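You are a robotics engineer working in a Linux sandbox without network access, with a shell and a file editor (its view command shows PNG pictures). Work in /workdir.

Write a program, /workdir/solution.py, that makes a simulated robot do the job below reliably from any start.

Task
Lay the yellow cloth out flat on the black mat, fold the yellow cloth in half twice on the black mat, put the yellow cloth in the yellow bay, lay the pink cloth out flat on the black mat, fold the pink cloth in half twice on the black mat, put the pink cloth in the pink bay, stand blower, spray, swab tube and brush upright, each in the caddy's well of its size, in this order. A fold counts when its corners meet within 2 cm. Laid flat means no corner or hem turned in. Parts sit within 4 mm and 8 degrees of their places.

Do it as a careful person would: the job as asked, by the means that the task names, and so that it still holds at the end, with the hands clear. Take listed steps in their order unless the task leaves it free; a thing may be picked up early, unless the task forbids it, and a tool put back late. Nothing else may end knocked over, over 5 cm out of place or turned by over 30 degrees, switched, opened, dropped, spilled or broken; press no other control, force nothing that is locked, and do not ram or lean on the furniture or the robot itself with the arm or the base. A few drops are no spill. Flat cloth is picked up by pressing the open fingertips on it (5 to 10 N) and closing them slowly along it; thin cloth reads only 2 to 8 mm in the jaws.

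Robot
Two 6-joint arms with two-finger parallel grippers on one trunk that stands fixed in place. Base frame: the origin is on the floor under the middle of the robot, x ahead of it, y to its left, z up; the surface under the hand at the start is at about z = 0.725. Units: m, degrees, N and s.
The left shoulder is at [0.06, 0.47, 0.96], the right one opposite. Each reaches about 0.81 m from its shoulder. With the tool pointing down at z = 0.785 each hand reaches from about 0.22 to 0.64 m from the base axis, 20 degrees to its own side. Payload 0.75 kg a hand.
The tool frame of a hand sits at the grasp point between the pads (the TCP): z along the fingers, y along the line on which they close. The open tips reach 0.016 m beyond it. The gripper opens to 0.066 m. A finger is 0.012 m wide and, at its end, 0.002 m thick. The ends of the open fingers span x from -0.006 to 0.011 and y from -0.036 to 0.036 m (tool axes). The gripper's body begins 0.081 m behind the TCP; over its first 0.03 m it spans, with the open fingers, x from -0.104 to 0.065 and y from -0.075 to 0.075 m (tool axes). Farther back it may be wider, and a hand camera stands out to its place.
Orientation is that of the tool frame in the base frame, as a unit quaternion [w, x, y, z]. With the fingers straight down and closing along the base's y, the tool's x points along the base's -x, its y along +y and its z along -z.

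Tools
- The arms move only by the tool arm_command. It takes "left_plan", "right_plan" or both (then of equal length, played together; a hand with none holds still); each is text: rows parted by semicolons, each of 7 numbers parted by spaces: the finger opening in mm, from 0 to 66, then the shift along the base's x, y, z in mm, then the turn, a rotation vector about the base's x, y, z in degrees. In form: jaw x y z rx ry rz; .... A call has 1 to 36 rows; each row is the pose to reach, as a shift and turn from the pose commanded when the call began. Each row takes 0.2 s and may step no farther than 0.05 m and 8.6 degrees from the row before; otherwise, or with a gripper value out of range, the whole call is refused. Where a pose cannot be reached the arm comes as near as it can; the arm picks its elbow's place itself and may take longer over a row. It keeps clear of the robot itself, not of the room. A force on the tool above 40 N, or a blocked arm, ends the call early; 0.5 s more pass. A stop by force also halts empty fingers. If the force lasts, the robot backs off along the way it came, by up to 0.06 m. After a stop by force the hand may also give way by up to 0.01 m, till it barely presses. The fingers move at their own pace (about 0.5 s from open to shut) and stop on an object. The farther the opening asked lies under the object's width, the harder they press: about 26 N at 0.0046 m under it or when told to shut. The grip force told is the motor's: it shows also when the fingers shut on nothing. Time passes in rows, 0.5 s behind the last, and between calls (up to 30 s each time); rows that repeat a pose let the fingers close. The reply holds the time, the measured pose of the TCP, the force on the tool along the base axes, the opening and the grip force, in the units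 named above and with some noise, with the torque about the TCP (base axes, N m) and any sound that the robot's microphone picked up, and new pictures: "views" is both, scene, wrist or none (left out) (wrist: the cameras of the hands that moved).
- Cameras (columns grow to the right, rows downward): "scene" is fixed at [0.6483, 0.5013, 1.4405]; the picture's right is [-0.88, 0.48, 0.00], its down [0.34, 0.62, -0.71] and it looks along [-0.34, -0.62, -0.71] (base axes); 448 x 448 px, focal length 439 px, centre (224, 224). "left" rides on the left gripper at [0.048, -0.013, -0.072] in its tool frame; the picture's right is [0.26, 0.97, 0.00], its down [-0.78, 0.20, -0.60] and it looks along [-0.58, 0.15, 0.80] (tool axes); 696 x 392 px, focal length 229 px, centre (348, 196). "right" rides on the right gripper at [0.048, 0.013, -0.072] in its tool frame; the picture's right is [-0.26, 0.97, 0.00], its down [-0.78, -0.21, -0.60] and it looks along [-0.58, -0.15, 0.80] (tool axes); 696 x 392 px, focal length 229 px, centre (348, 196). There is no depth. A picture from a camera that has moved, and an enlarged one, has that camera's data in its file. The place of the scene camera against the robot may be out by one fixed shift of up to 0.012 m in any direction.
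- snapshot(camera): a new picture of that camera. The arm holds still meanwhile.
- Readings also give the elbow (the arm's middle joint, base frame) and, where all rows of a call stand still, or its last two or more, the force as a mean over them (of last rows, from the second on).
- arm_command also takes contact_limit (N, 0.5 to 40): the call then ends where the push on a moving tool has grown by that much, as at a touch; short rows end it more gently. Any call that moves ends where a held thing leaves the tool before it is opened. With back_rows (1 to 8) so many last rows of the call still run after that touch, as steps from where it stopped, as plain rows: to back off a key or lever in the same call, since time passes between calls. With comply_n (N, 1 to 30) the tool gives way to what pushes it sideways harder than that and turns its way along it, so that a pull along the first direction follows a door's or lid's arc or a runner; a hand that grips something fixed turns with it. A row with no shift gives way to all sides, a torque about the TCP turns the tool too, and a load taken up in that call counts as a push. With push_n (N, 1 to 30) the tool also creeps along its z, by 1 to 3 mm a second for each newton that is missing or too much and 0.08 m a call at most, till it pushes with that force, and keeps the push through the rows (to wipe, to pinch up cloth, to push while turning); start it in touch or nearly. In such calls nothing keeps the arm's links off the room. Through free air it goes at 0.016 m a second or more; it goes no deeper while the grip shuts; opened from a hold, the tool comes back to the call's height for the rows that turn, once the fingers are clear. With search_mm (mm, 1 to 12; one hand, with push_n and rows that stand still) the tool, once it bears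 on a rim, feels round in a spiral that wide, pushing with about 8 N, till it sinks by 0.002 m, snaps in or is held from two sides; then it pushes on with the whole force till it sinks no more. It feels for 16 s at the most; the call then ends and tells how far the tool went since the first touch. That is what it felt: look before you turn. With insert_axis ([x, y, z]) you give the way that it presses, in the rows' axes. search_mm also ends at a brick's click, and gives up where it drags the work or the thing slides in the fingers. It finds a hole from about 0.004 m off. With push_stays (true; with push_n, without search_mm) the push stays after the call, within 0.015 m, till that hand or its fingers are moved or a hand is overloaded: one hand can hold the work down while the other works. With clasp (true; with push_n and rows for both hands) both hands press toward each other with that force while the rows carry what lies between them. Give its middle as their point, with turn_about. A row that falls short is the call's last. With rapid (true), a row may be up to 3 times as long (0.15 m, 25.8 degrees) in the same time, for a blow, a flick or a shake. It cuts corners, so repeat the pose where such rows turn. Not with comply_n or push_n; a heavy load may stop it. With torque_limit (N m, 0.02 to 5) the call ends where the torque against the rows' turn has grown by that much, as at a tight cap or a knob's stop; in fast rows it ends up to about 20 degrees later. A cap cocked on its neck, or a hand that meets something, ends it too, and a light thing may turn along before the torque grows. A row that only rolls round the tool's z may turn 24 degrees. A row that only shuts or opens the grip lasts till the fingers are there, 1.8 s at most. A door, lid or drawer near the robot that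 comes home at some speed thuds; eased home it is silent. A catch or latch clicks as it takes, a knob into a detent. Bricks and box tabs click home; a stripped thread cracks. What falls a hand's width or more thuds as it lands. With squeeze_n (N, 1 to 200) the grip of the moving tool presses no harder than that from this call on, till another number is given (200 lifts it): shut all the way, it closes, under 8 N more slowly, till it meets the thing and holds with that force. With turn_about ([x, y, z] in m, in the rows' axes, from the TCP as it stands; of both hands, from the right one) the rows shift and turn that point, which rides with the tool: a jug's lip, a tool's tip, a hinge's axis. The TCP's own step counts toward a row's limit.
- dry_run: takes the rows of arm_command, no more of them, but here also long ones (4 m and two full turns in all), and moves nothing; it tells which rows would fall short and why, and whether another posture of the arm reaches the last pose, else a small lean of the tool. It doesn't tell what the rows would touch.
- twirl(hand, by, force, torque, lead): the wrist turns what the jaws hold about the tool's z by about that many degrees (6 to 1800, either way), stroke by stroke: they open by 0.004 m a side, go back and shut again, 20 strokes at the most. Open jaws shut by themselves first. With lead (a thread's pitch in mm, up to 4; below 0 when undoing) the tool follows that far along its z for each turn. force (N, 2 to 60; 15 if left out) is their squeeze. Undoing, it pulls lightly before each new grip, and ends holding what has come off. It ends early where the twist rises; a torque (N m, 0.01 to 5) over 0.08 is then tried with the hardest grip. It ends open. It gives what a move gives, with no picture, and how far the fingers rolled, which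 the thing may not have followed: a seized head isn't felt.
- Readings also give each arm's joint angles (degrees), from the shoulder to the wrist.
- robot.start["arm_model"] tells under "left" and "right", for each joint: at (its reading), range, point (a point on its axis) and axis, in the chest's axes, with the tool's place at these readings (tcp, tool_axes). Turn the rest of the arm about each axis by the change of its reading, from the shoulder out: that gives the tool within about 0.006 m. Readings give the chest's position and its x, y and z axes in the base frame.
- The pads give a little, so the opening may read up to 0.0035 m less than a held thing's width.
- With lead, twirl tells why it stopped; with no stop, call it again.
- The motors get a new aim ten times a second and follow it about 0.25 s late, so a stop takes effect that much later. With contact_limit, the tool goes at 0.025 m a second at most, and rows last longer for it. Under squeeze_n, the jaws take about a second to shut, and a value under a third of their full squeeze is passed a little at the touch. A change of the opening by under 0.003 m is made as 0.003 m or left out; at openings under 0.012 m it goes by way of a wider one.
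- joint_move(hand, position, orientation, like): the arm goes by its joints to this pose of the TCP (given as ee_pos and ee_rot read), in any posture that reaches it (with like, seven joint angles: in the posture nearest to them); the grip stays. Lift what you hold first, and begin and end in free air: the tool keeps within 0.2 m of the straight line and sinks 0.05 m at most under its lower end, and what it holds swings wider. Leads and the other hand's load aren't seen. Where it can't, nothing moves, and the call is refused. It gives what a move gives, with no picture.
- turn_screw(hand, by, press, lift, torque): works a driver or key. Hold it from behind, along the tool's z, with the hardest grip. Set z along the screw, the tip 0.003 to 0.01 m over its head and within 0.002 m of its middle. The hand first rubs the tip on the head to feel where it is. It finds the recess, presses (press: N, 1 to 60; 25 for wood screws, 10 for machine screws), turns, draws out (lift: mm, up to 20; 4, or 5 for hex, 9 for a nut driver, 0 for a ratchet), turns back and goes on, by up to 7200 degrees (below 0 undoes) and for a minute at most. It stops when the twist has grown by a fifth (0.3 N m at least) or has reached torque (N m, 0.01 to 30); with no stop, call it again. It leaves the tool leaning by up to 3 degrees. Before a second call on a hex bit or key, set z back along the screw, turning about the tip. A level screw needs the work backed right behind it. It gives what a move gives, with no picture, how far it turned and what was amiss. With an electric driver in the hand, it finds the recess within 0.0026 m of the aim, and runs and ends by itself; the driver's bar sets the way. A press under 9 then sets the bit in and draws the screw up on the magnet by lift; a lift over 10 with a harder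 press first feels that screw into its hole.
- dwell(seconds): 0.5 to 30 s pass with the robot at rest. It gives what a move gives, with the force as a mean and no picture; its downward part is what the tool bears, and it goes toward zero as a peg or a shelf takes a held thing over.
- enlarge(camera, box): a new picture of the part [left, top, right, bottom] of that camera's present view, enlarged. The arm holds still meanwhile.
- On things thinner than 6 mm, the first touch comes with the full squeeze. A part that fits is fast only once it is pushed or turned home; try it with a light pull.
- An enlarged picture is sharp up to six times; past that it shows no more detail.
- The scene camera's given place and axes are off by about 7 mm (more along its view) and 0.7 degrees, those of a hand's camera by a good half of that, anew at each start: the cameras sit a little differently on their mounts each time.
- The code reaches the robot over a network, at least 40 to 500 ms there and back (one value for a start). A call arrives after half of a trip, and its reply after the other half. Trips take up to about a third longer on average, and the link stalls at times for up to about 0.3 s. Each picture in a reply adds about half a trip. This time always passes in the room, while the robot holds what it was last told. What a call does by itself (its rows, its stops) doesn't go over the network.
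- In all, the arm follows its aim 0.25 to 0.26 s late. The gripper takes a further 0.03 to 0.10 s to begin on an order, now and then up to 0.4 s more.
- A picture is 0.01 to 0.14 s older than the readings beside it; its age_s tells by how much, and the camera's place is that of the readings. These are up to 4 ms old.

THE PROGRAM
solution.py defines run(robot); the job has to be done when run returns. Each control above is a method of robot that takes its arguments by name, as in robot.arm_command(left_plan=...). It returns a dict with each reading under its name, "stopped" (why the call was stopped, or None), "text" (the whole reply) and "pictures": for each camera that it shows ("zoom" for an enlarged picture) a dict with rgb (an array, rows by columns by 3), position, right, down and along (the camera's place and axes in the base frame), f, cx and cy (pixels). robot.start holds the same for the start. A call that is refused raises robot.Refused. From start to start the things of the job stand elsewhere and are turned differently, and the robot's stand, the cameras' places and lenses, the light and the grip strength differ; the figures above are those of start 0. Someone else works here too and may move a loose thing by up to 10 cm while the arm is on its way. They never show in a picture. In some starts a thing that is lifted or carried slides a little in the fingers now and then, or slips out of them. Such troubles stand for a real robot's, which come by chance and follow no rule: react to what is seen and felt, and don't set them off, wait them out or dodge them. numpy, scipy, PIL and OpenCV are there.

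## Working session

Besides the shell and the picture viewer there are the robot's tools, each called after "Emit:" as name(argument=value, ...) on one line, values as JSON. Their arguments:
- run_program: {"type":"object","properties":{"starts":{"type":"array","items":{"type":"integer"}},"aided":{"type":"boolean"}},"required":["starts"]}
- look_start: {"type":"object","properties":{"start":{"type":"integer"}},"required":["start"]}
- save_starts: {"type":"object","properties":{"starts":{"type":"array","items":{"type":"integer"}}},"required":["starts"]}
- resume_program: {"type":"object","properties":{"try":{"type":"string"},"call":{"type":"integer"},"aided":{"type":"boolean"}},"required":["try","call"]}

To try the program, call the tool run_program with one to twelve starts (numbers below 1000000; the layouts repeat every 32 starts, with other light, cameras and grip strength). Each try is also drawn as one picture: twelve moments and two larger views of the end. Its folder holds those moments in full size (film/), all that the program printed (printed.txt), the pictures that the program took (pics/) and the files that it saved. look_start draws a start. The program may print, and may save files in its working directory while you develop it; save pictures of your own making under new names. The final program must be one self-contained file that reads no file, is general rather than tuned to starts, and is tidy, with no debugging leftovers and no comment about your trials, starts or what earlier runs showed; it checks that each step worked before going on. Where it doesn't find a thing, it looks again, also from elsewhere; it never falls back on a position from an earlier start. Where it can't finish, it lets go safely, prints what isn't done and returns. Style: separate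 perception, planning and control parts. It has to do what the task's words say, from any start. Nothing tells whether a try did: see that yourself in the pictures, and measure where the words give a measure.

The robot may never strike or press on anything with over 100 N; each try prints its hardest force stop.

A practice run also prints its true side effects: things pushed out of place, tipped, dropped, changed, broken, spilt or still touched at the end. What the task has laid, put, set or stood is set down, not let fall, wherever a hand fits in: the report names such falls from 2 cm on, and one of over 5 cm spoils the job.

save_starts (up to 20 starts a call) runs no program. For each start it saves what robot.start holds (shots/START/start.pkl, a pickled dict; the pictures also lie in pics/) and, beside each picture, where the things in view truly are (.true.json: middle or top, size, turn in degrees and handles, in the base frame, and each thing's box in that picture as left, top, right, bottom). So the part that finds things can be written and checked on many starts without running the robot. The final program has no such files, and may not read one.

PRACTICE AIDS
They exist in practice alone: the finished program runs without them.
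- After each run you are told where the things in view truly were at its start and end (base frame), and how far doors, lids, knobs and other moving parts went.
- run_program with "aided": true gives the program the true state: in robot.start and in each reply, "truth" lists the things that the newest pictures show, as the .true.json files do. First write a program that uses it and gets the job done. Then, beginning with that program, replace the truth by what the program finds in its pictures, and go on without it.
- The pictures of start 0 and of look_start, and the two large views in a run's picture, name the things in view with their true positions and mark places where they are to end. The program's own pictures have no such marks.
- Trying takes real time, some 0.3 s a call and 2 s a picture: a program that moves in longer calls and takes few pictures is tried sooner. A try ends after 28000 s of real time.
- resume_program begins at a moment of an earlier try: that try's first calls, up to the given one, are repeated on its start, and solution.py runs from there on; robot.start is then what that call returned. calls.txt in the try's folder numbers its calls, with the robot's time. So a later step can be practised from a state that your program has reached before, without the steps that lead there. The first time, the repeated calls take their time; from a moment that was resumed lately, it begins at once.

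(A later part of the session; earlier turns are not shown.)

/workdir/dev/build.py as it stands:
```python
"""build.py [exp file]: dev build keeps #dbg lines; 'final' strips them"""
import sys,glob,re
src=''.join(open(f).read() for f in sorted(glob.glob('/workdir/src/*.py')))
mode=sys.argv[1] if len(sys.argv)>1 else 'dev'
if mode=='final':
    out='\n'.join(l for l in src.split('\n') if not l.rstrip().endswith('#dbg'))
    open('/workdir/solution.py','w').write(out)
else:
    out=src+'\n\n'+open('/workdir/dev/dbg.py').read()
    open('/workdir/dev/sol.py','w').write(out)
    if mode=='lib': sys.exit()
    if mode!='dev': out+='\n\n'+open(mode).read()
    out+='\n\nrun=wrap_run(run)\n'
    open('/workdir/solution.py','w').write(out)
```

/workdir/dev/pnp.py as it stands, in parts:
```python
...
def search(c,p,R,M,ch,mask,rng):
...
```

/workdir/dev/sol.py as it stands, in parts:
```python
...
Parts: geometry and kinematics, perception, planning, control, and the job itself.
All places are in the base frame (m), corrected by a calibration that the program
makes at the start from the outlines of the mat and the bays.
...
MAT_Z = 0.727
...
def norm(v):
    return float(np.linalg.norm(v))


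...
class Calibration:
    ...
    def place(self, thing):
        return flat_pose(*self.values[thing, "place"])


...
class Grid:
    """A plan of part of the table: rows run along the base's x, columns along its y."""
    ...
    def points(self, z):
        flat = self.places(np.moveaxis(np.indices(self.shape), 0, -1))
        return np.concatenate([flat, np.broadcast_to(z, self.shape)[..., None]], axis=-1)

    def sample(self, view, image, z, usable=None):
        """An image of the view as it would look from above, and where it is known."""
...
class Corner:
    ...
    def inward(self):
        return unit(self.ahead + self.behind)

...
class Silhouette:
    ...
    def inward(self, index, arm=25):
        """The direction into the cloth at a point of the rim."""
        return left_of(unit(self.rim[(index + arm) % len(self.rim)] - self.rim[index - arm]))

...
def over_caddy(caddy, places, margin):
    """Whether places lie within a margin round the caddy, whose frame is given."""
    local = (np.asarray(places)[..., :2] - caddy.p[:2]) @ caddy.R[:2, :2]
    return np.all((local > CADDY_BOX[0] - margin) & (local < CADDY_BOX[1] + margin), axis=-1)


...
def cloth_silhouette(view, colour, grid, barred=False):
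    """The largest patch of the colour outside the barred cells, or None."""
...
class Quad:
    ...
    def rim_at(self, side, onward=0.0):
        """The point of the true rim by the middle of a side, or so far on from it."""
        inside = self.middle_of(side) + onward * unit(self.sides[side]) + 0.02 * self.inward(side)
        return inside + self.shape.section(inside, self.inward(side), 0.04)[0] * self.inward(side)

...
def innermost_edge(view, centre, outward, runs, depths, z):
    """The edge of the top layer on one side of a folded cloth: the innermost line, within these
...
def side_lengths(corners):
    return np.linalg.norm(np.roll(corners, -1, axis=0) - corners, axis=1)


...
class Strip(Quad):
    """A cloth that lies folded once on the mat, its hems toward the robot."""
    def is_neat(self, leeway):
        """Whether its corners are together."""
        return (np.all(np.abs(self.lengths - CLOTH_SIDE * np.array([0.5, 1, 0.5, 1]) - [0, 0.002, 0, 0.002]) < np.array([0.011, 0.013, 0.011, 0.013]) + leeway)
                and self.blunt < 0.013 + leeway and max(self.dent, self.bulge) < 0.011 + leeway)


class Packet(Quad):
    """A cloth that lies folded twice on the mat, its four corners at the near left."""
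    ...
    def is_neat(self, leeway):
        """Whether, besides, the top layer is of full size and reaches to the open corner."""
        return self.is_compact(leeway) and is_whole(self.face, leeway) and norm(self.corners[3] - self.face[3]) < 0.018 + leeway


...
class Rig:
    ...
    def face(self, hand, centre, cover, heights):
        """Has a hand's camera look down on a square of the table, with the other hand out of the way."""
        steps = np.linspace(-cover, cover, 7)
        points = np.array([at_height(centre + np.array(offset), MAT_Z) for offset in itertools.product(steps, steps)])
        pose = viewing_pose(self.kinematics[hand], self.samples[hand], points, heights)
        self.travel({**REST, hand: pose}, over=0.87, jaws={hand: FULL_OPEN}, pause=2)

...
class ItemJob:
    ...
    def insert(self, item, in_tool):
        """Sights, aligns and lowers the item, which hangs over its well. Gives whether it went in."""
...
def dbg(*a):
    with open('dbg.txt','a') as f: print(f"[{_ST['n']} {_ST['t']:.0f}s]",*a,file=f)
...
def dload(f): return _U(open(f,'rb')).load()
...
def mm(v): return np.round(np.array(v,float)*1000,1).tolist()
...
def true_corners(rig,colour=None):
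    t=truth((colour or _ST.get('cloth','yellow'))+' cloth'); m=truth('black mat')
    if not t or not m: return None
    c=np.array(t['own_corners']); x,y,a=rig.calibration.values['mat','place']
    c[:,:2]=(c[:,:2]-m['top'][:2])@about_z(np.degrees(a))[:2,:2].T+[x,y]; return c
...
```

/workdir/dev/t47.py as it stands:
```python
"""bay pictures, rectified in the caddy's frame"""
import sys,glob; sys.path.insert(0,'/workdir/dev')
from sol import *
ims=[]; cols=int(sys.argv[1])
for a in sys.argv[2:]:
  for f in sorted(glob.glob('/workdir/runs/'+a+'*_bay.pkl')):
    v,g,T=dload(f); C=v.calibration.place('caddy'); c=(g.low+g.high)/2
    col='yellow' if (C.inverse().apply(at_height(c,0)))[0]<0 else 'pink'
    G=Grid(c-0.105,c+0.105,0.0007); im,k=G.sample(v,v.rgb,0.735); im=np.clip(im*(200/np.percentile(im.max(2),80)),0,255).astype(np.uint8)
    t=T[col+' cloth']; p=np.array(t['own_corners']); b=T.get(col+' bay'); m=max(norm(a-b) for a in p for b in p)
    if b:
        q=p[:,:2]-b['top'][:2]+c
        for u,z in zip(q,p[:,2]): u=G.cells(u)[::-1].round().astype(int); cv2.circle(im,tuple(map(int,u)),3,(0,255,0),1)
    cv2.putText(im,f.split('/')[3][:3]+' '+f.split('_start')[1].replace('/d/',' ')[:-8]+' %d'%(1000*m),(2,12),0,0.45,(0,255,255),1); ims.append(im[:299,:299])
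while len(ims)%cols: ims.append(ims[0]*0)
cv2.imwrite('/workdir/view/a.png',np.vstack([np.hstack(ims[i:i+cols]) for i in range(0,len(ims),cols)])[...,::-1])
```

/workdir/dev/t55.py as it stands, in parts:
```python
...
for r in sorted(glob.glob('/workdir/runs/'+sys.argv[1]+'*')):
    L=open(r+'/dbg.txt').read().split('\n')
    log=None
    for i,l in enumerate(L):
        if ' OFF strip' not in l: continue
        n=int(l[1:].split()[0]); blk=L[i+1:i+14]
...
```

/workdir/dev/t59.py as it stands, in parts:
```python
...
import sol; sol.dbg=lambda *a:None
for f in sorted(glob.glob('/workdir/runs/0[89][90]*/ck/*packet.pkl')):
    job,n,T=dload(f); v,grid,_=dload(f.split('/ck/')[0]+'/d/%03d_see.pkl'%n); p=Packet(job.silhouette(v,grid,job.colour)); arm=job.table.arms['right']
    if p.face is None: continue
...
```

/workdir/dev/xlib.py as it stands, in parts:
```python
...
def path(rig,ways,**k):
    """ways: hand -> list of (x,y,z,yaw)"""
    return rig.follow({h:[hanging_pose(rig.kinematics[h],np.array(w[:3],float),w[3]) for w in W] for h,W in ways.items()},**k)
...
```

```bash
cd /workdir; python3 dev/build.py lib; cat > dev/t60.py <<'EOF'
import sys,glob,time,pickle; sys.path.insert(0,'/workdir/dev')
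from sol import *
from multiprocessing import Pool
def one(r):
    out=[]
    try: L=open(r+'/dbg.txt').read().split('\n')
    except Exception: return out
    for i,l in enumerate(L):
        if not re.search(r's\] packet \[',l): continue
        n=int(l[1:].split()[0])
        try: v,grid,T=dload(r+'/d/%03d_see.pkl'%n)
        except Exception: continue
        col=[b.split()[3] for b in L[:i] if ' see ' in b][-1]
        c=np.array(T[col+' cloth']['own_corners']); c=c[np.argsort(c[:,2])]
        pl=max(norm((a-b)[:2]) for a in c for b in c); d3=max(norm(a-b) for a in c for b in c); dm=max(norm((a-c.mean(0))[:2]) for a in c)
        try:
            cad=v.calibration.place('caddy') if hasattr(v,'calibration') else None
            sh=cloth_silhouette(v,col,grid,barred=False if cad is None else over_caddy(cad,grid.points(0.0),0.003))
            p=Packet(sh)
        except Exception as e: print(e); continue
        out.append(dict(r=r[-13:].replace('_start',' '),n=n,pl=pl,d3=d3,dm=dm,rel=(c-c[0])[1:],L=p.lengths,F=None if p.face is None else side_lengths(p.face),gap=None if p.face is None else p.corners[3]-p.face[3],blunt=p.blunts,dent=p.dent,bulge=p.bulge,skew=p.skew,neat=p.is_neat(0)))
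    return out
R=[r for k in sys.argv[1:] for r in sorted(glob.glob('/workdir/runs/'+k+'*'))]
with Pool(8) as P: D=sum(P.map(one,R),[])
pickle.dump(D,open('/workdir/dev/pk60.pkl','wb'))
I=lambda v: None if v is None else np.round(1000*np.array(v)).astype(int).tolist()
print(len(D))
for d in sorted(D,key=lambda d:d['pl']):
    if d['L'].max()<0.143 and d['F'] is not None: print(d['r'],d['n'],'pl',I(d['pl']),'3d',I(d['d3']),'L',*I(d['L']),'F',*I(d['F']),'gap',*I(d['gap']),'bl',I(d['blunt'][3]),'db',*I([d['dent'],d['bulge']]),'N' if d['neat'] else '-',str(I(d['rel'][:,:2])).replace(' ',''))
EOF
time python3 dev/t60.py 086 087 088 089 091
```

```text
65
089 1407 205 pl 4 3d 11 L 133 132 130 131 F 130 128 130 128 gap 0 2 bl 3 db 2 2 N [[-1,2],[-2,4],[-1,4]]
087 1208 274 pl 9 3d 10 L 135 129 129 129 F 125 128 130 128 gap 0 2 bl 2 db 1 2 N [[-2,2],[-1,-3],[-1,-7]]
089 1411 193 pl 10 3d 22 L 128 131 134 134 F 128 129 126 123 gap -3 11 bl 8 db 1 2 N [[-4,1],[3,8],[6,-1]]
089 1405 279 pl 11 3d 16 L 133 130 134 133 F 131 132 131 123 gap -1 9 bl 6 db 1 1 N [[5,3],[1,1],[-2,-5]]
089 1405 269 pl 11 3d 17 L 133 131 130 133 F 117 133 133 115 gap -2 18 bl 5 db 1 4 N [[1,1],[5,4],[-1,-5]]
091 1509 408 pl 11 3d 19 L 134 130 139 138 F 131 125 114 133 gap -9 3 bl 4 db 1 2 N [[-4,4],[7,3],[6,-1]]
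091 1502 430 pl 12 3d 16 L 130 129 136 128 F 129 128 117 123 gap -16 7 bl 8 db 2 3 N [[1,-2],[10,5],[12,-2]]
091 1501 353 pl 13 3d 13 L 131 130 135 129 F 129 127 122 125 gap -10 3 bl 7 db 1 2 N [[7,7],[2,1],[11,6]]
089 1411 183 pl 13 3d 23 L 128 132 134 134 F 112 114 131 127 gap 0 8 bl 7 db 1 3 - [[-4,2],[3,8],[7,-4]]
091 1503 246 pl 13 3d 18 L 129 128 131 128 F 128 127 128 116 gap 0 13 bl 4 db 1 3 N [[3,2],[0,4],[0,-9]]
088 1308 156 pl 13 3d 13 L 137 134 132 127 F 129 122 123 121 gap -7 7 bl 7 db 1 3 N [[-1,1],[0,13],[-9,5]]
089 1409 225 pl 13 3d 17 L 133 129 135 134 F 132 121 125 116 gap -8 17 bl 3 db 1 1 - [[-1,6],[6,-5],[4,-1]]
091 1500 178 pl 13 3d 24 L 133 130 133 134 F 127 122 128 129 gap -3 4 bl 7 db 3 2 N [[-2,-13],[-5,-10],[1,-13]]
091 1503 237 pl 14 3d 19 L 129 128 131 131 F 128 126 128 115 gap -1 15 bl 3 db 1 2 N [[3,2],[0,4],[0,-10]]
089 1409 234 pl 14 3d 18 L 133 127 133 132 F 130 121 126 115 gap -4 17 bl 3 db 1 2 - [[-1,6],[-1,-8],[3,-3]]
087 1215 616 pl 14 3d 17 L 137 125 136 132 F 134 125 127 129 gap -7 3 bl 7 db 3 4 N [[-1,1],[2,14],[1,8]]
091 1502 421 pl 14 3d 19 L 129 127 137 131 F 125 124 122 117 gap -11 15 bl 7 db 1 4 - [[0,-3],[10,4],[8,-10]]
091 1511 447 pl 15 3d 18 L 130 128 135 132 F 118 125 126 116 gap -4 18 bl 12 db 1 2 - [[0,2],[11,10],[6,-4]]
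091 1511 437 pl 15 3d 19 L 131 129 136 130 F 130 127 122 114 gap -9 18 bl 10 db 1 2 - [[0,2],[11,9],[6,-5]]
091 1511 455 pl 15 3d 20 L 131 128 133 133 F 130 124 122 116 gap -7 18 bl 11 db 1 1 - [[-1,2],[11,10],[5,-4]]
089 1408 229 pl 16 3d 16 L 130 131 132 137 F 126 123 126 119 gap -3 18 bl 7 db 1 4 - [[-5,-2],[-2,-5],[2,10]]
089 1400 200 pl 16 3d 17 L 133 131 129 133 F 129 130 128 129 gap -1 3 bl 5 db 2 6 N [[-11,3],[-13,-9],[-7,3]]
089 1408 220 pl 16 3d 17 L 129 131 133 136 F 125 123 126 117 gap -4 20 bl 8 db 2 4 - [[-5,-3],[-1,-6],[2,10]]
091 1508 241 pl 17 3d 20 L 134 126 137 135 F 134 120 122 121 gap -10 15 bl 9 db 2 2 - [[2,4],[15,8],[13,-6]]
091 1508 232 pl 17 3d 20 L 134 129 138 134 F 134 122 122 119 gap -11 16 bl 8 db 1 2 - [[2,4],[15,8],[13,-6]]
091 1508 253 pl 17 3d 19 L 134 127 136 134 F 133 123 122 119 gap -9 17 bl 10 db 2 3 - [[2,4],[15,8],[12,-5]]
089 1400 187 pl 17 3d 18 L 132 131 130 134 F 128 132 129 115 gap 0 19 bl 5 db 2 7 - [[-11,2],[-7,3],[-13,-11]]
087 1215 182 pl 17 3d 24 L 133 136 132 131 F 131 121 128 114 gap 0 16 bl 3 db 2 6 - [[-3,10],[3,3],[-14,2]]
087 1215 190 pl 17 3d 22 L 134 135 131 130 F 124 117 131 128 gap 0 1 bl 3 db 2 4 N [[-3,10],[4,2],[-13,3]]
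091 1509 216 pl 19 3d 23 L 129 128 130 125 F 123 125 116 125 gap -14 1 bl 8 db 1 3 N [[-2,3],[6,15],[11,16]]
089 1404 176 pl 20 3d 23 L 132 128 137 134 F 121 127 118 131 gap -16 3 bl 3 db 1 3 N [[-4,3],[-5,3],[14,-2]]
091 1505 290 pl 20 3d 21 L 132 130 131 136 F 130 126 130 117 gap 1 19 bl 11 db 1 3 - [[-4,-2],[-1,-4],[9,13]]
091 1505 272 pl 21 3d 22 L 133 133 138 134 F 131 128 117 115 gap -7 20 bl 13 db 1 2 - [[-4,-2],[10,13],[2,-4]]
091 1505 281 pl 21 3d 22 L 130 131 134 134 F 124 126 127 117 gap -3 19 bl 12 db 1 2 - [[-4,-2],[10,14],[1,-3]]
091 1511 287 pl 22 3d 23 L 135 132 136 127 F 131 130 121 120 gap -12 3 bl 10 db 1 1 N [[3,5],[18,12],[9,9]]
087 1207 409 pl 24 3d 24 L 133 132 131 129 F 121 123 124 121 gap -6 8 bl 5 db 1 2 N [[3,1],[-21,1],[-3,-6]]
088 1303 268 pl 25 3d 25 L 139 134 140 130 F 120 118 105 130 gap -15 -2 bl 3 db 2 4 - [[25,3],[9,6],[6,-5]]
091 1509 204 pl 25 3d 33 L 132 132 140 129 F 124 130 115 128 gap -23 3 bl 12 db 1 3 - [[-2,4],[8,15],[22,12]]
091 1507 220 pl 25 3d 28 L 131 130 137 137 F 130 127 121 134 gap -12 5 bl 9 db 1 3 N [[-9,-21],[-11,-23],[2,-2]]
087 1208 549 pl 26 3d 26 L 135 130 129 127 F 130 128 122 126 gap -7 0 bl 3 db 1 2 N [[23,6],[26,5],[21,2]]
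091 1505 463 pl 27 3d 40 L 132 130 129 139 F 120 128 117 135 gap -11 5 bl 7 db 3 4 N [[15,-10],[-2,-5],[12,-24]]
087 1207 247 pl 27 3d 29 L 134 137 129 129 F 123 135 123 129 gap -5 0 bl 4 db 2 2 N [[-17,21],[-1,1],[-17,17]]
091 1505 452 pl 29 3d 40 L 134 129 127 138 F 120 126 111 135 gap -17 4 bl 7 db 2 3 - [[-8,10],[-15,5],[5,-16]]
087 1204 263 pl 30 3d 31 L 137 130 142 134 F 130 132 139 126 gap 1 3 bl 1 db 1 3 - [[-14,-12],[-13,0],[-30,2]]
091 1505 443 pl 30 3d 40 L 139 129 129 138 F 126 127 109 136 gap -21 5 bl 6 db 1 3 - [[-5,9],[-14,5],[6,-18]]
091 1500 376 pl 44 3d 44 L 131 128 135 131 F 128 98 122 110 gap -8 23 bl 13 db 12 3 - [[1,3],[42,-12],[10,-1]]
091 1500 387 pl 44 3d 45 L 132 128 136 132 F 133 114 108 108 gap -7 25 bl 11 db 12 3 - [[1,3],[42,-14],[10,-1]]
091 1500 366 pl 44 3d 45 L 132 132 135 129 F 128 112 121 104 gap -9 26 bl 10 db 10 4 - [[1,3],[43,-11],[12,-2]]
091 1507 415 pl 53 3d 54 L 133 132 131 128 F 128 123 127 120 gap -2 7 bl 7 db 5 7 N [[-1,1],[49,-18],[2,-3]]
091 1507 425 pl 53 3d 56 L 132 133 130 128 F 119 125 131 122 gap 0 4 bl 6 db 5 8 N [[-1,0],[49,-19],[0,-4]]
real	0m6.409s
user	0m10.854s
sys	0m1.226s
```

```bash
cd /workdir; cat > dev/t61.py <<'EOF'
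import sys,glob,re; import numpy as np
for k in sys.argv[1:]:
  for r in sorted(glob.glob('/workdir/runs/'+k+'*')):
    L=open(r+'/dbg.txt').read().split('\n'); last=None; first=True
    for i,l in enumerate(L):
        if ' REL ' in l:
            rel=np.array(eval(l.split('REL')[1].split(' max')[0])); c=np.vstack([[0,0,0],rel]); pl=max(np.linalg.norm((a-b)[:2]) for a in c for b in c)
            s='pl %2.0f %s'%(pl,str(rel.tolist()).replace(' ',''))
            if 'bay face' in L[i-1]:
                if first: print(r[-13:].replace('_start',' '),'mat',last)
                first=False
                f=eval(L[i-1].split('bay face')[1]); print('     bay',l[1:].split()[0],s,None if f is None else np.round(f).astype(int).tolist(), 'STOWED' if 'STOWED' in L[i+1] else '')
            else: last=s; first=True
EOF
python3 dev/t61.py 088 089 091; python3 dev/t47.py 6 '091*/d/'
```

```text
088 1308 mat pl 13 [[-1,1,1],[0,13,2],[-9,5,6]]
     bay 172 pl 16 [[-1,2,1],[-4,7,4],[-13,-6,7]] [122, 108, 115, 113] 
     bay 184 pl 24 [[6,-13,0],[-2,6,3],[-14,0,7]] [124, 132, 108, 128] 
089 1400 mat pl 16 [[-11,3,0],[-13,-9,5],[-7,3,6]]
     bay 212 pl 32 [[-9,2,0],[-18,-27,6],[-4,2,7]] [123, 112, 127, 112] 
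     bay 223 pl 24 [[-8,3,0],[-21,-11,2],[-4,3,7]] [126, 127, 128, 116] 
     bay 236 pl 20 [[-9,2,0],[-5,2,2],[-20,-4,2]] [126, 122, 128, 128] STOWED
089 1404 mat pl 20 [[-4,3,2],[-5,3,9],[14,-2,16]]
     bay 192 pl 28 [[-2,3,2],[0,3,9],[9,-23,15]] [120, 110, 115, 114] 
     bay 204 pl 11 [[-2,3,1],[0,3,12],[3,-7,17]] [123, 123, 123, 121] 
     bay 215 pl  7 [[2,-2,0],[1,0,16],[4,-6,23]] [122, 130, 133, 125] STOWED
089 1405 mat pl 11 [[5,3,1],[1,1,2],[-2,-5,13]]
     bay 292 pl 34 [[-1,0,4],[6,0,4],[-14,-28,7]] [126, 121, 132, 108] 
     bay 301 pl 22 [[0,0,4],[7,1,4],[-9,-14,24]] [131, 110, 128, 122] 
     bay 311 pl 18 [[1,-1,3],[8,0,3],[-9,-7,26]] [132, 126, 128, 122] STOWED
089 1407 mat pl  4 [[-1,2,4],[-2,4,9],[-1,4,10]]
     bay 221 pl 19 [[2,2,4],[-10,-13,7],[2,2,9]] [122, 112, 129, 112] 
     bay 233 pl 12 [[2,9,2],[2,11,7],[-8,5,7]] [130, 110, 128, 136] 
089 1411 mat pl 10 [[-4,1,1],[3,8,4],[6,-1,20]]
     bay 208 pl 19 [[-2,3,1],[4,6,6],[-1,-12,18]] [128, 116, 128, 115] 
     bay 219 pl 14 [[-2,6,1],[4,13,4],[-2,0,19]] [131, 116, 132, 131] STOWED
091 1500 mat pl 13 [[-2,-13,2],[-5,-10,3],[1,-13,20]]
     bay 191 pl 18 [[2,5,2],[-1,2,2],[6,-13,22]] [123, 112, 124, 107] 
     bay 203 pl 21 [[-2,-20,0],[-4,1,1],[-1,-13,26]] [125, 125, 124, 134] STOWED
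091 1501 mat pl 13 [[7,7,1],[2,1,2],[11,6,5]]
     bay 367 pl 14 [[3,1,3],[8,6,3],[4,-7,6]] [127, 119, 125, 120] 
     bay 378 pl 12 [[8,9,1],[3,2,2],[4,2,5]] [126, 122, 128, 127] STOWED
091 1502 mat pl 12 [[1,-2,5],[10,5,8],[12,-2,11]]
     bay 448 pl 14 [[1,0,6],[11,8,9],[12,-5,13]] [123, 115, 122, 112] 
     bay 461 pl 20 [[9,18,4],[0,2,4],[10,15,7]] [126, 126, 122, 131] STOWED
091 1503 mat pl 13 [[3,2,0],[0,4,4],[0,-9,14]]
     bay 262 pl 24 [[-1,0,2],[0,2,6],[-3,-22,14]] [128, 119, 127, 112] 
     bay 274 pl 10 [[-1,1,1],[-8,4,5],[-8,-6,16]] [127, 127, 127, 119] 
     bay 286 pl 13 [[-2,1,1],[-11,6,4],[-13,-2,16]] [122, 120, 133, 132] STOWED
091 1505 mat pl 27 [[15,-10,2],[-2,-5,2],[12,-24,30]]
     bay 476 pl 24 [[-16,0,3],[-10,2,3],[-9,-22,20]] None 
091 1507 mat pl 25 [[-9,-21,2],[-11,-23,3],[2,-2,17]]
     bay 232 pl 12 [[0,0,2],[5,7,3],[11,5,19]] [123, 128, 127, 128] STOWED
091 1507 mat pl 53 [[-1,0,1],[49,-19,3],[0,-4,25]]
     bay 441 pl 55 [[1,2,1],[47,-28,2],[0,-16,28]] [129, 98, 129, 118] 
     bay 451 pl 54 [[-1,-10,0],[45,-29,3],[-5,-10,26]] [129, 124, 128, 125] STOWED
091 1509 mat pl 19 [[-2,3,1],[6,15,9],[11,16,12]]
     bay 230 pl 12 [[-2,4,2],[3,8,12],[7,10,13]] [118, 136, 126, 119] STOWED
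091 1509 mat pl 11 [[-4,4,4],[7,3,13],[6,-1,18]]
     bay 422 pl 16 [[-3,1,6],[7,0,14],[3,-14,19]] [125, 126, 129, 108] 
     bay 432 pl 17 [[-2,2,5],[7,16,11],[0,4,19]] [128, 128, 114, 140] 
091 1511 mat pl 22 [[3,5,4],[18,12,8],[9,9,11]]
     bay 303 pl 13 [[1,3,4],[13,2,9],[7,3,11]] [125, 127, 125, 129] STOWED
```

View /workdir/view/a.png

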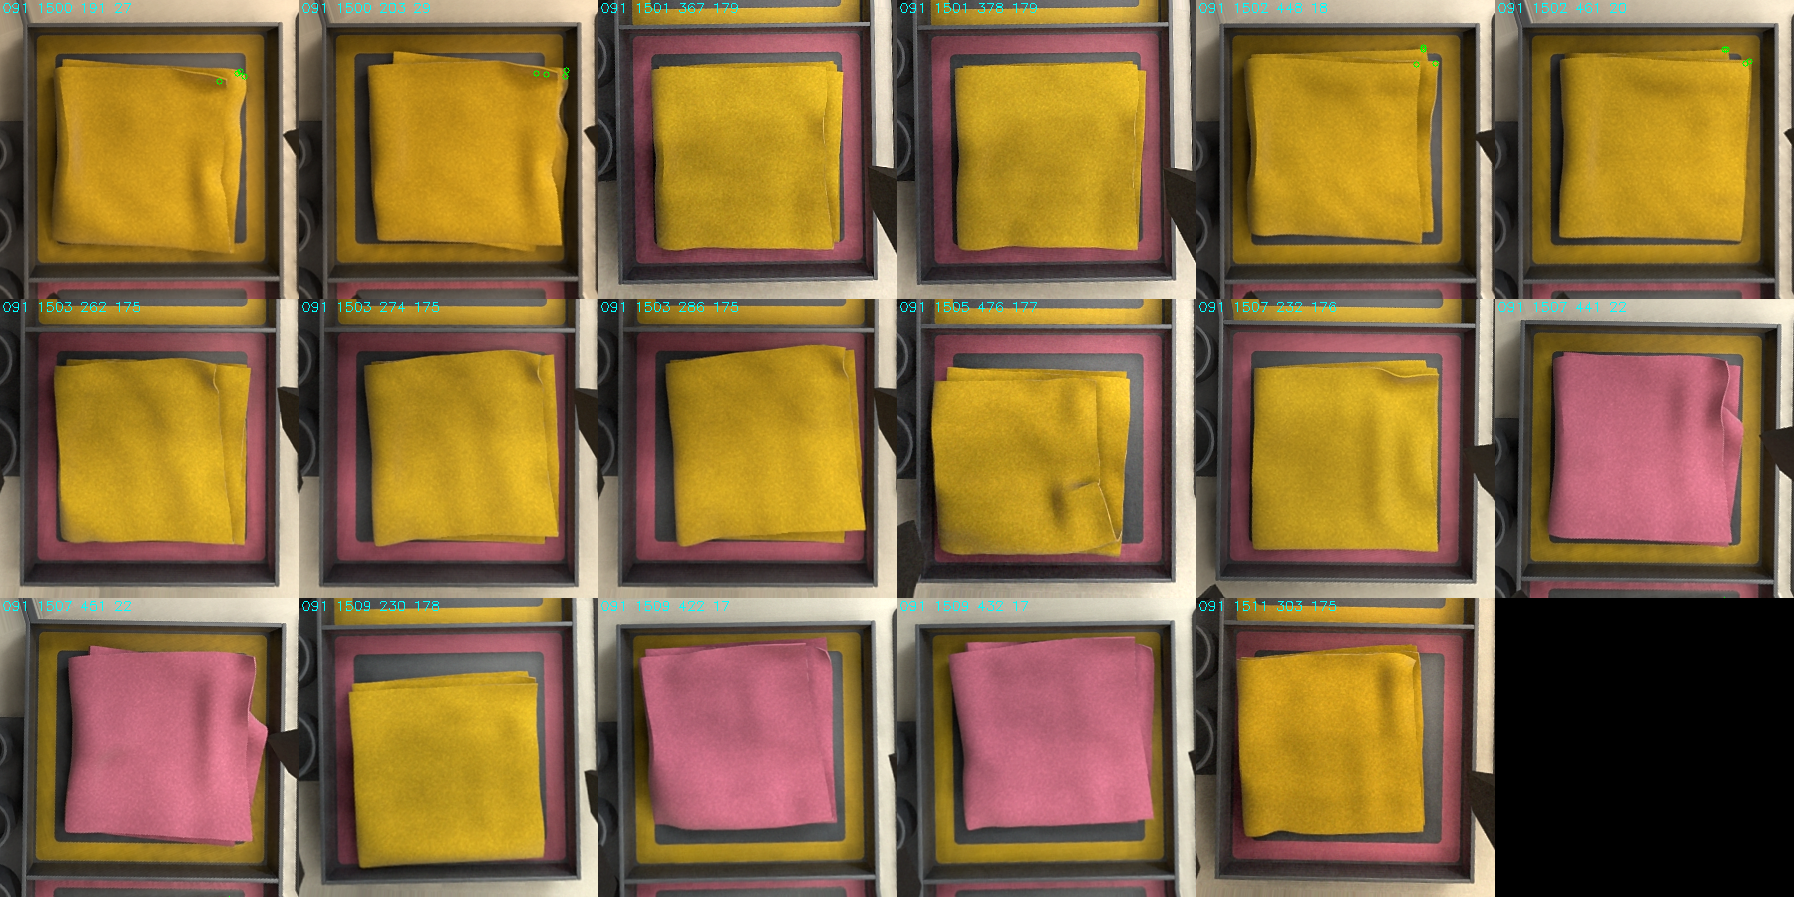

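```bash
cd /workdir; cat > dev/t62.py <<'EOF'
import sys,glob,time,pickle; sys.path.insert(0,'/workdir/dev')
from sol import *
tiles=[]
for r in [r for k in sys.argv[1:] for r in sorted(glob.glob('/workdir/runs/'+k+'*'))]:
    L=open(r+'/dbg.txt').read().split('\n')
    for i,l in enumerate(L):
        if ' OFF strip' not in l: continue
        n=int(l[1:].split()[0])
        try: v,grid,T=dload(r+'/d/%03d_see.pkl'%n)
        except Exception: continue
        col=[b.split()[3] for b in L[:i] if ' see ' in b][-1]
        c=np.array(T[col+' cloth']['own_corners']); c=c[np.argsort(c[:,1])][:2]; c=c[np.argsort(c[:,2])]
        res=[b.split()[-1] for b in L[i+1:i+12] if 'lift2' in b][:1]
        if not res: continue
        s=Strip(cloth_silhouette(v,col,grid)); a=s.inward(0); rim=s.rim_at(0)
        e=innermost_edge(v,rim+0.045*a,-a,(-0.03,0.03),(0.0,0.055),MAT_Z+0.002)
        rec=None if e is None else round(1000*(e[0]-rim)@a,1)
        print(r[-13:].replace('_start',' '),n,np.round(1000*(c[1]-c[0])).astype(int),'recess',rec,'left',res[0],mm(s.lengths))
        g=Grid(rim-[0.07,0.015],rim+[0.07,0.035],0.0005); im=np.clip(g.sample(v,v.rgb,MAT_Z+0.002)[0]*1.3,0,255).astype(np.uint8).copy()
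        cv2.putText(im,r[-4:],(2,12),0,0.45,(0,255,255),1); cv2.putText(im,str(rec),(2,28),0,0.45,(0,255,255),1); cv2.putText(im,res[0],(2,44),0,0.45,(0,255,255),1); tiles.append(cv2.resize(im,(100,280)))
while len(tiles)%18: tiles.append(0*tiles[0])
cv2.imwrite('/workdir/view/a.png',np.vstack([np.hstack(tiles[k:k+18]) for k in range(0,len(tiles),18)])[...,::-1])
EOF
python3 dev/t62.py 089 091
```

```text
089 1400 152 [-2  1  1] recess -0.0 left 0.00 [132.8, 259.7, 129.6, 257.1]
089 1401 249 [ 0 -1  2] recess 1.0 left 0.80 [128.0, 259.7, 130.0, 256.5]
089 1401 270 [0 4 0] recess 0.5 left 0.67 [126.3, 257.2, 131.1, 253.9]
089 1402 185 [-1  0  4] recess 2.0 left 0.60 [124.7, 264.1, 136.3, 263.1]
089 1403 138 [ 0 -1  8] recess 1.5 left 1.00 [130.6, 258.6, 127.7, 260.6]
089 1403 165 [ 1 -4 11] recess 2.0 left 0.80 [128.3, 252.9, 129.1, 258.2]
089 1403 185 [ 4 -6  7] recess 1.0 left 0.40 [128.5, 255.5, 129.2, 257.6]
089 1404 141 [-18   3   0] recess 1.5 left 0.00 [127.9, 256.6, 131.6, 261.1]
089 1405 239 [ 4  5 15] recess 0.5 left 0.00 [129.7, 262.0, 127.6, 260.1]
089 1406 128 [-4 -1  7] recess 0.0 left 0.33 [132.3, 256.5, 129.7, 258.8]
089 1407 173 [-4  4  1] recess 1.5 left 0.00 [129.3, 260.6, 130.5, 263.4]
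089 1408 185 [-3 -1  2] recess 1.0 left 0.00 [128.5, 260.1, 130.4, 259.2]
089 1409 197 [-6 10  1] recess 0.5 left 0.00 [132.5, 257.9, 128.1, 263.8]
089 1411 151 [-1  3 10] recess 1.5 left 0.00 [129.8, 263.4, 131.0, 258.5]
091 1500 142 [-9  5 16] recess 0.1 left 0.00 [128.1, 254.7, 134.2, 257.1]
091 1500 336 [-1  9 12] recess 1.0 left 0.00 [129.9, 256.2, 129.6, 259.6]
091 1501 319 [-3  4  6] recess -0.0 left 0.00 [127.7, 258.4, 128.0, 261.6]
091 1502 386 [-3 -3  3] recess 1.5 left 0.00 [132.3, 259.0, 129.2, 260.4]
091 1503 205 [ 1 -1  3] recess 1.5 left 0.00 [128.8, 262.2, 130.3, 257.4]
091 1504 146 [-3 -3  6] recess 0.0 left 0.00 [131.6, 254.8, 127.9, 259.4]
091 1504 392 [ 0 -2  7] recess 1.5 left 0.27 [126.7, 257.8, 127.2, 259.6]
091 1504 415 [-1 -3 10] recess 1.5 left 0.67 [125.3, 257.3, 129.6, 258.3]
091 1504 441 [ 6 -8  9] recess 3.4 left 0.53 [126.5, 256.7, 128.7, 263.0]
091 1505 244 [ 0 -3  1] recess 1.5 left 0.00 [132.5, 254.9, 128.2, 260.7]
091 1505 409 [-12   8  12] recess 5.6 left 0.00 [133.7, 254.9, 129.5, 266.4]
091 1507 189 [-1  5 12] recess 1.5 left 0.00 [131.2, 259.9, 128.8, 258.1]
091 1507 382 [ 0  9 15] recess 1.5 left 0.00 [128.5, 260.7, 127.1, 260.3]
091 1508 200 [-3  1  6] recess 0.5 left 0.00 [131.1, 256.4, 129.1, 259.7]
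091 1509 175 [-8  6  0] recess -0.5 left 0.00 [135.6, 254.1, 131.1, 263.0]
091 1509 379 [-5  8  0] recess 4.8 left 0.00 [128.5, 257.4, 130.8, 266.0]
091 1510 139 [13 -4  7] recess -0.0 left 0.27 [126.6, 257.9, 132.1, 265.1]
091 1510 162 [14 -5  4] recess 0.0 left 0.13 [127.3, 258.9, 131.7, 263.2]
091 1510 318 [-2 -1  6] recess 1.5 left 0.20 [130.0, 259.7, 130.0, 262.5]
091 1510 340 [-1 -3  7] recess 0.5 left 0.20 [128.7, 258.0, 131.2, 258.3]
091 1510 362 [-2 -5  6] recess 0.5 left 0.00 [128.9, 254.6, 131.7, 253.4]
091 1511 139 [-2 -1  3] recess 1.0 left 0.07 [124.7, 259.6, 128.3, 256.7]
091 1511 253 [  2 -11   3] recess 6.4 left 0.00 [129.2, 257.3, 129.0, 265.9]
091 1511 403 [-1  4  6] recess 4.5 left 0.07 [130.0, 262.1, 128.5, 261.9]
```

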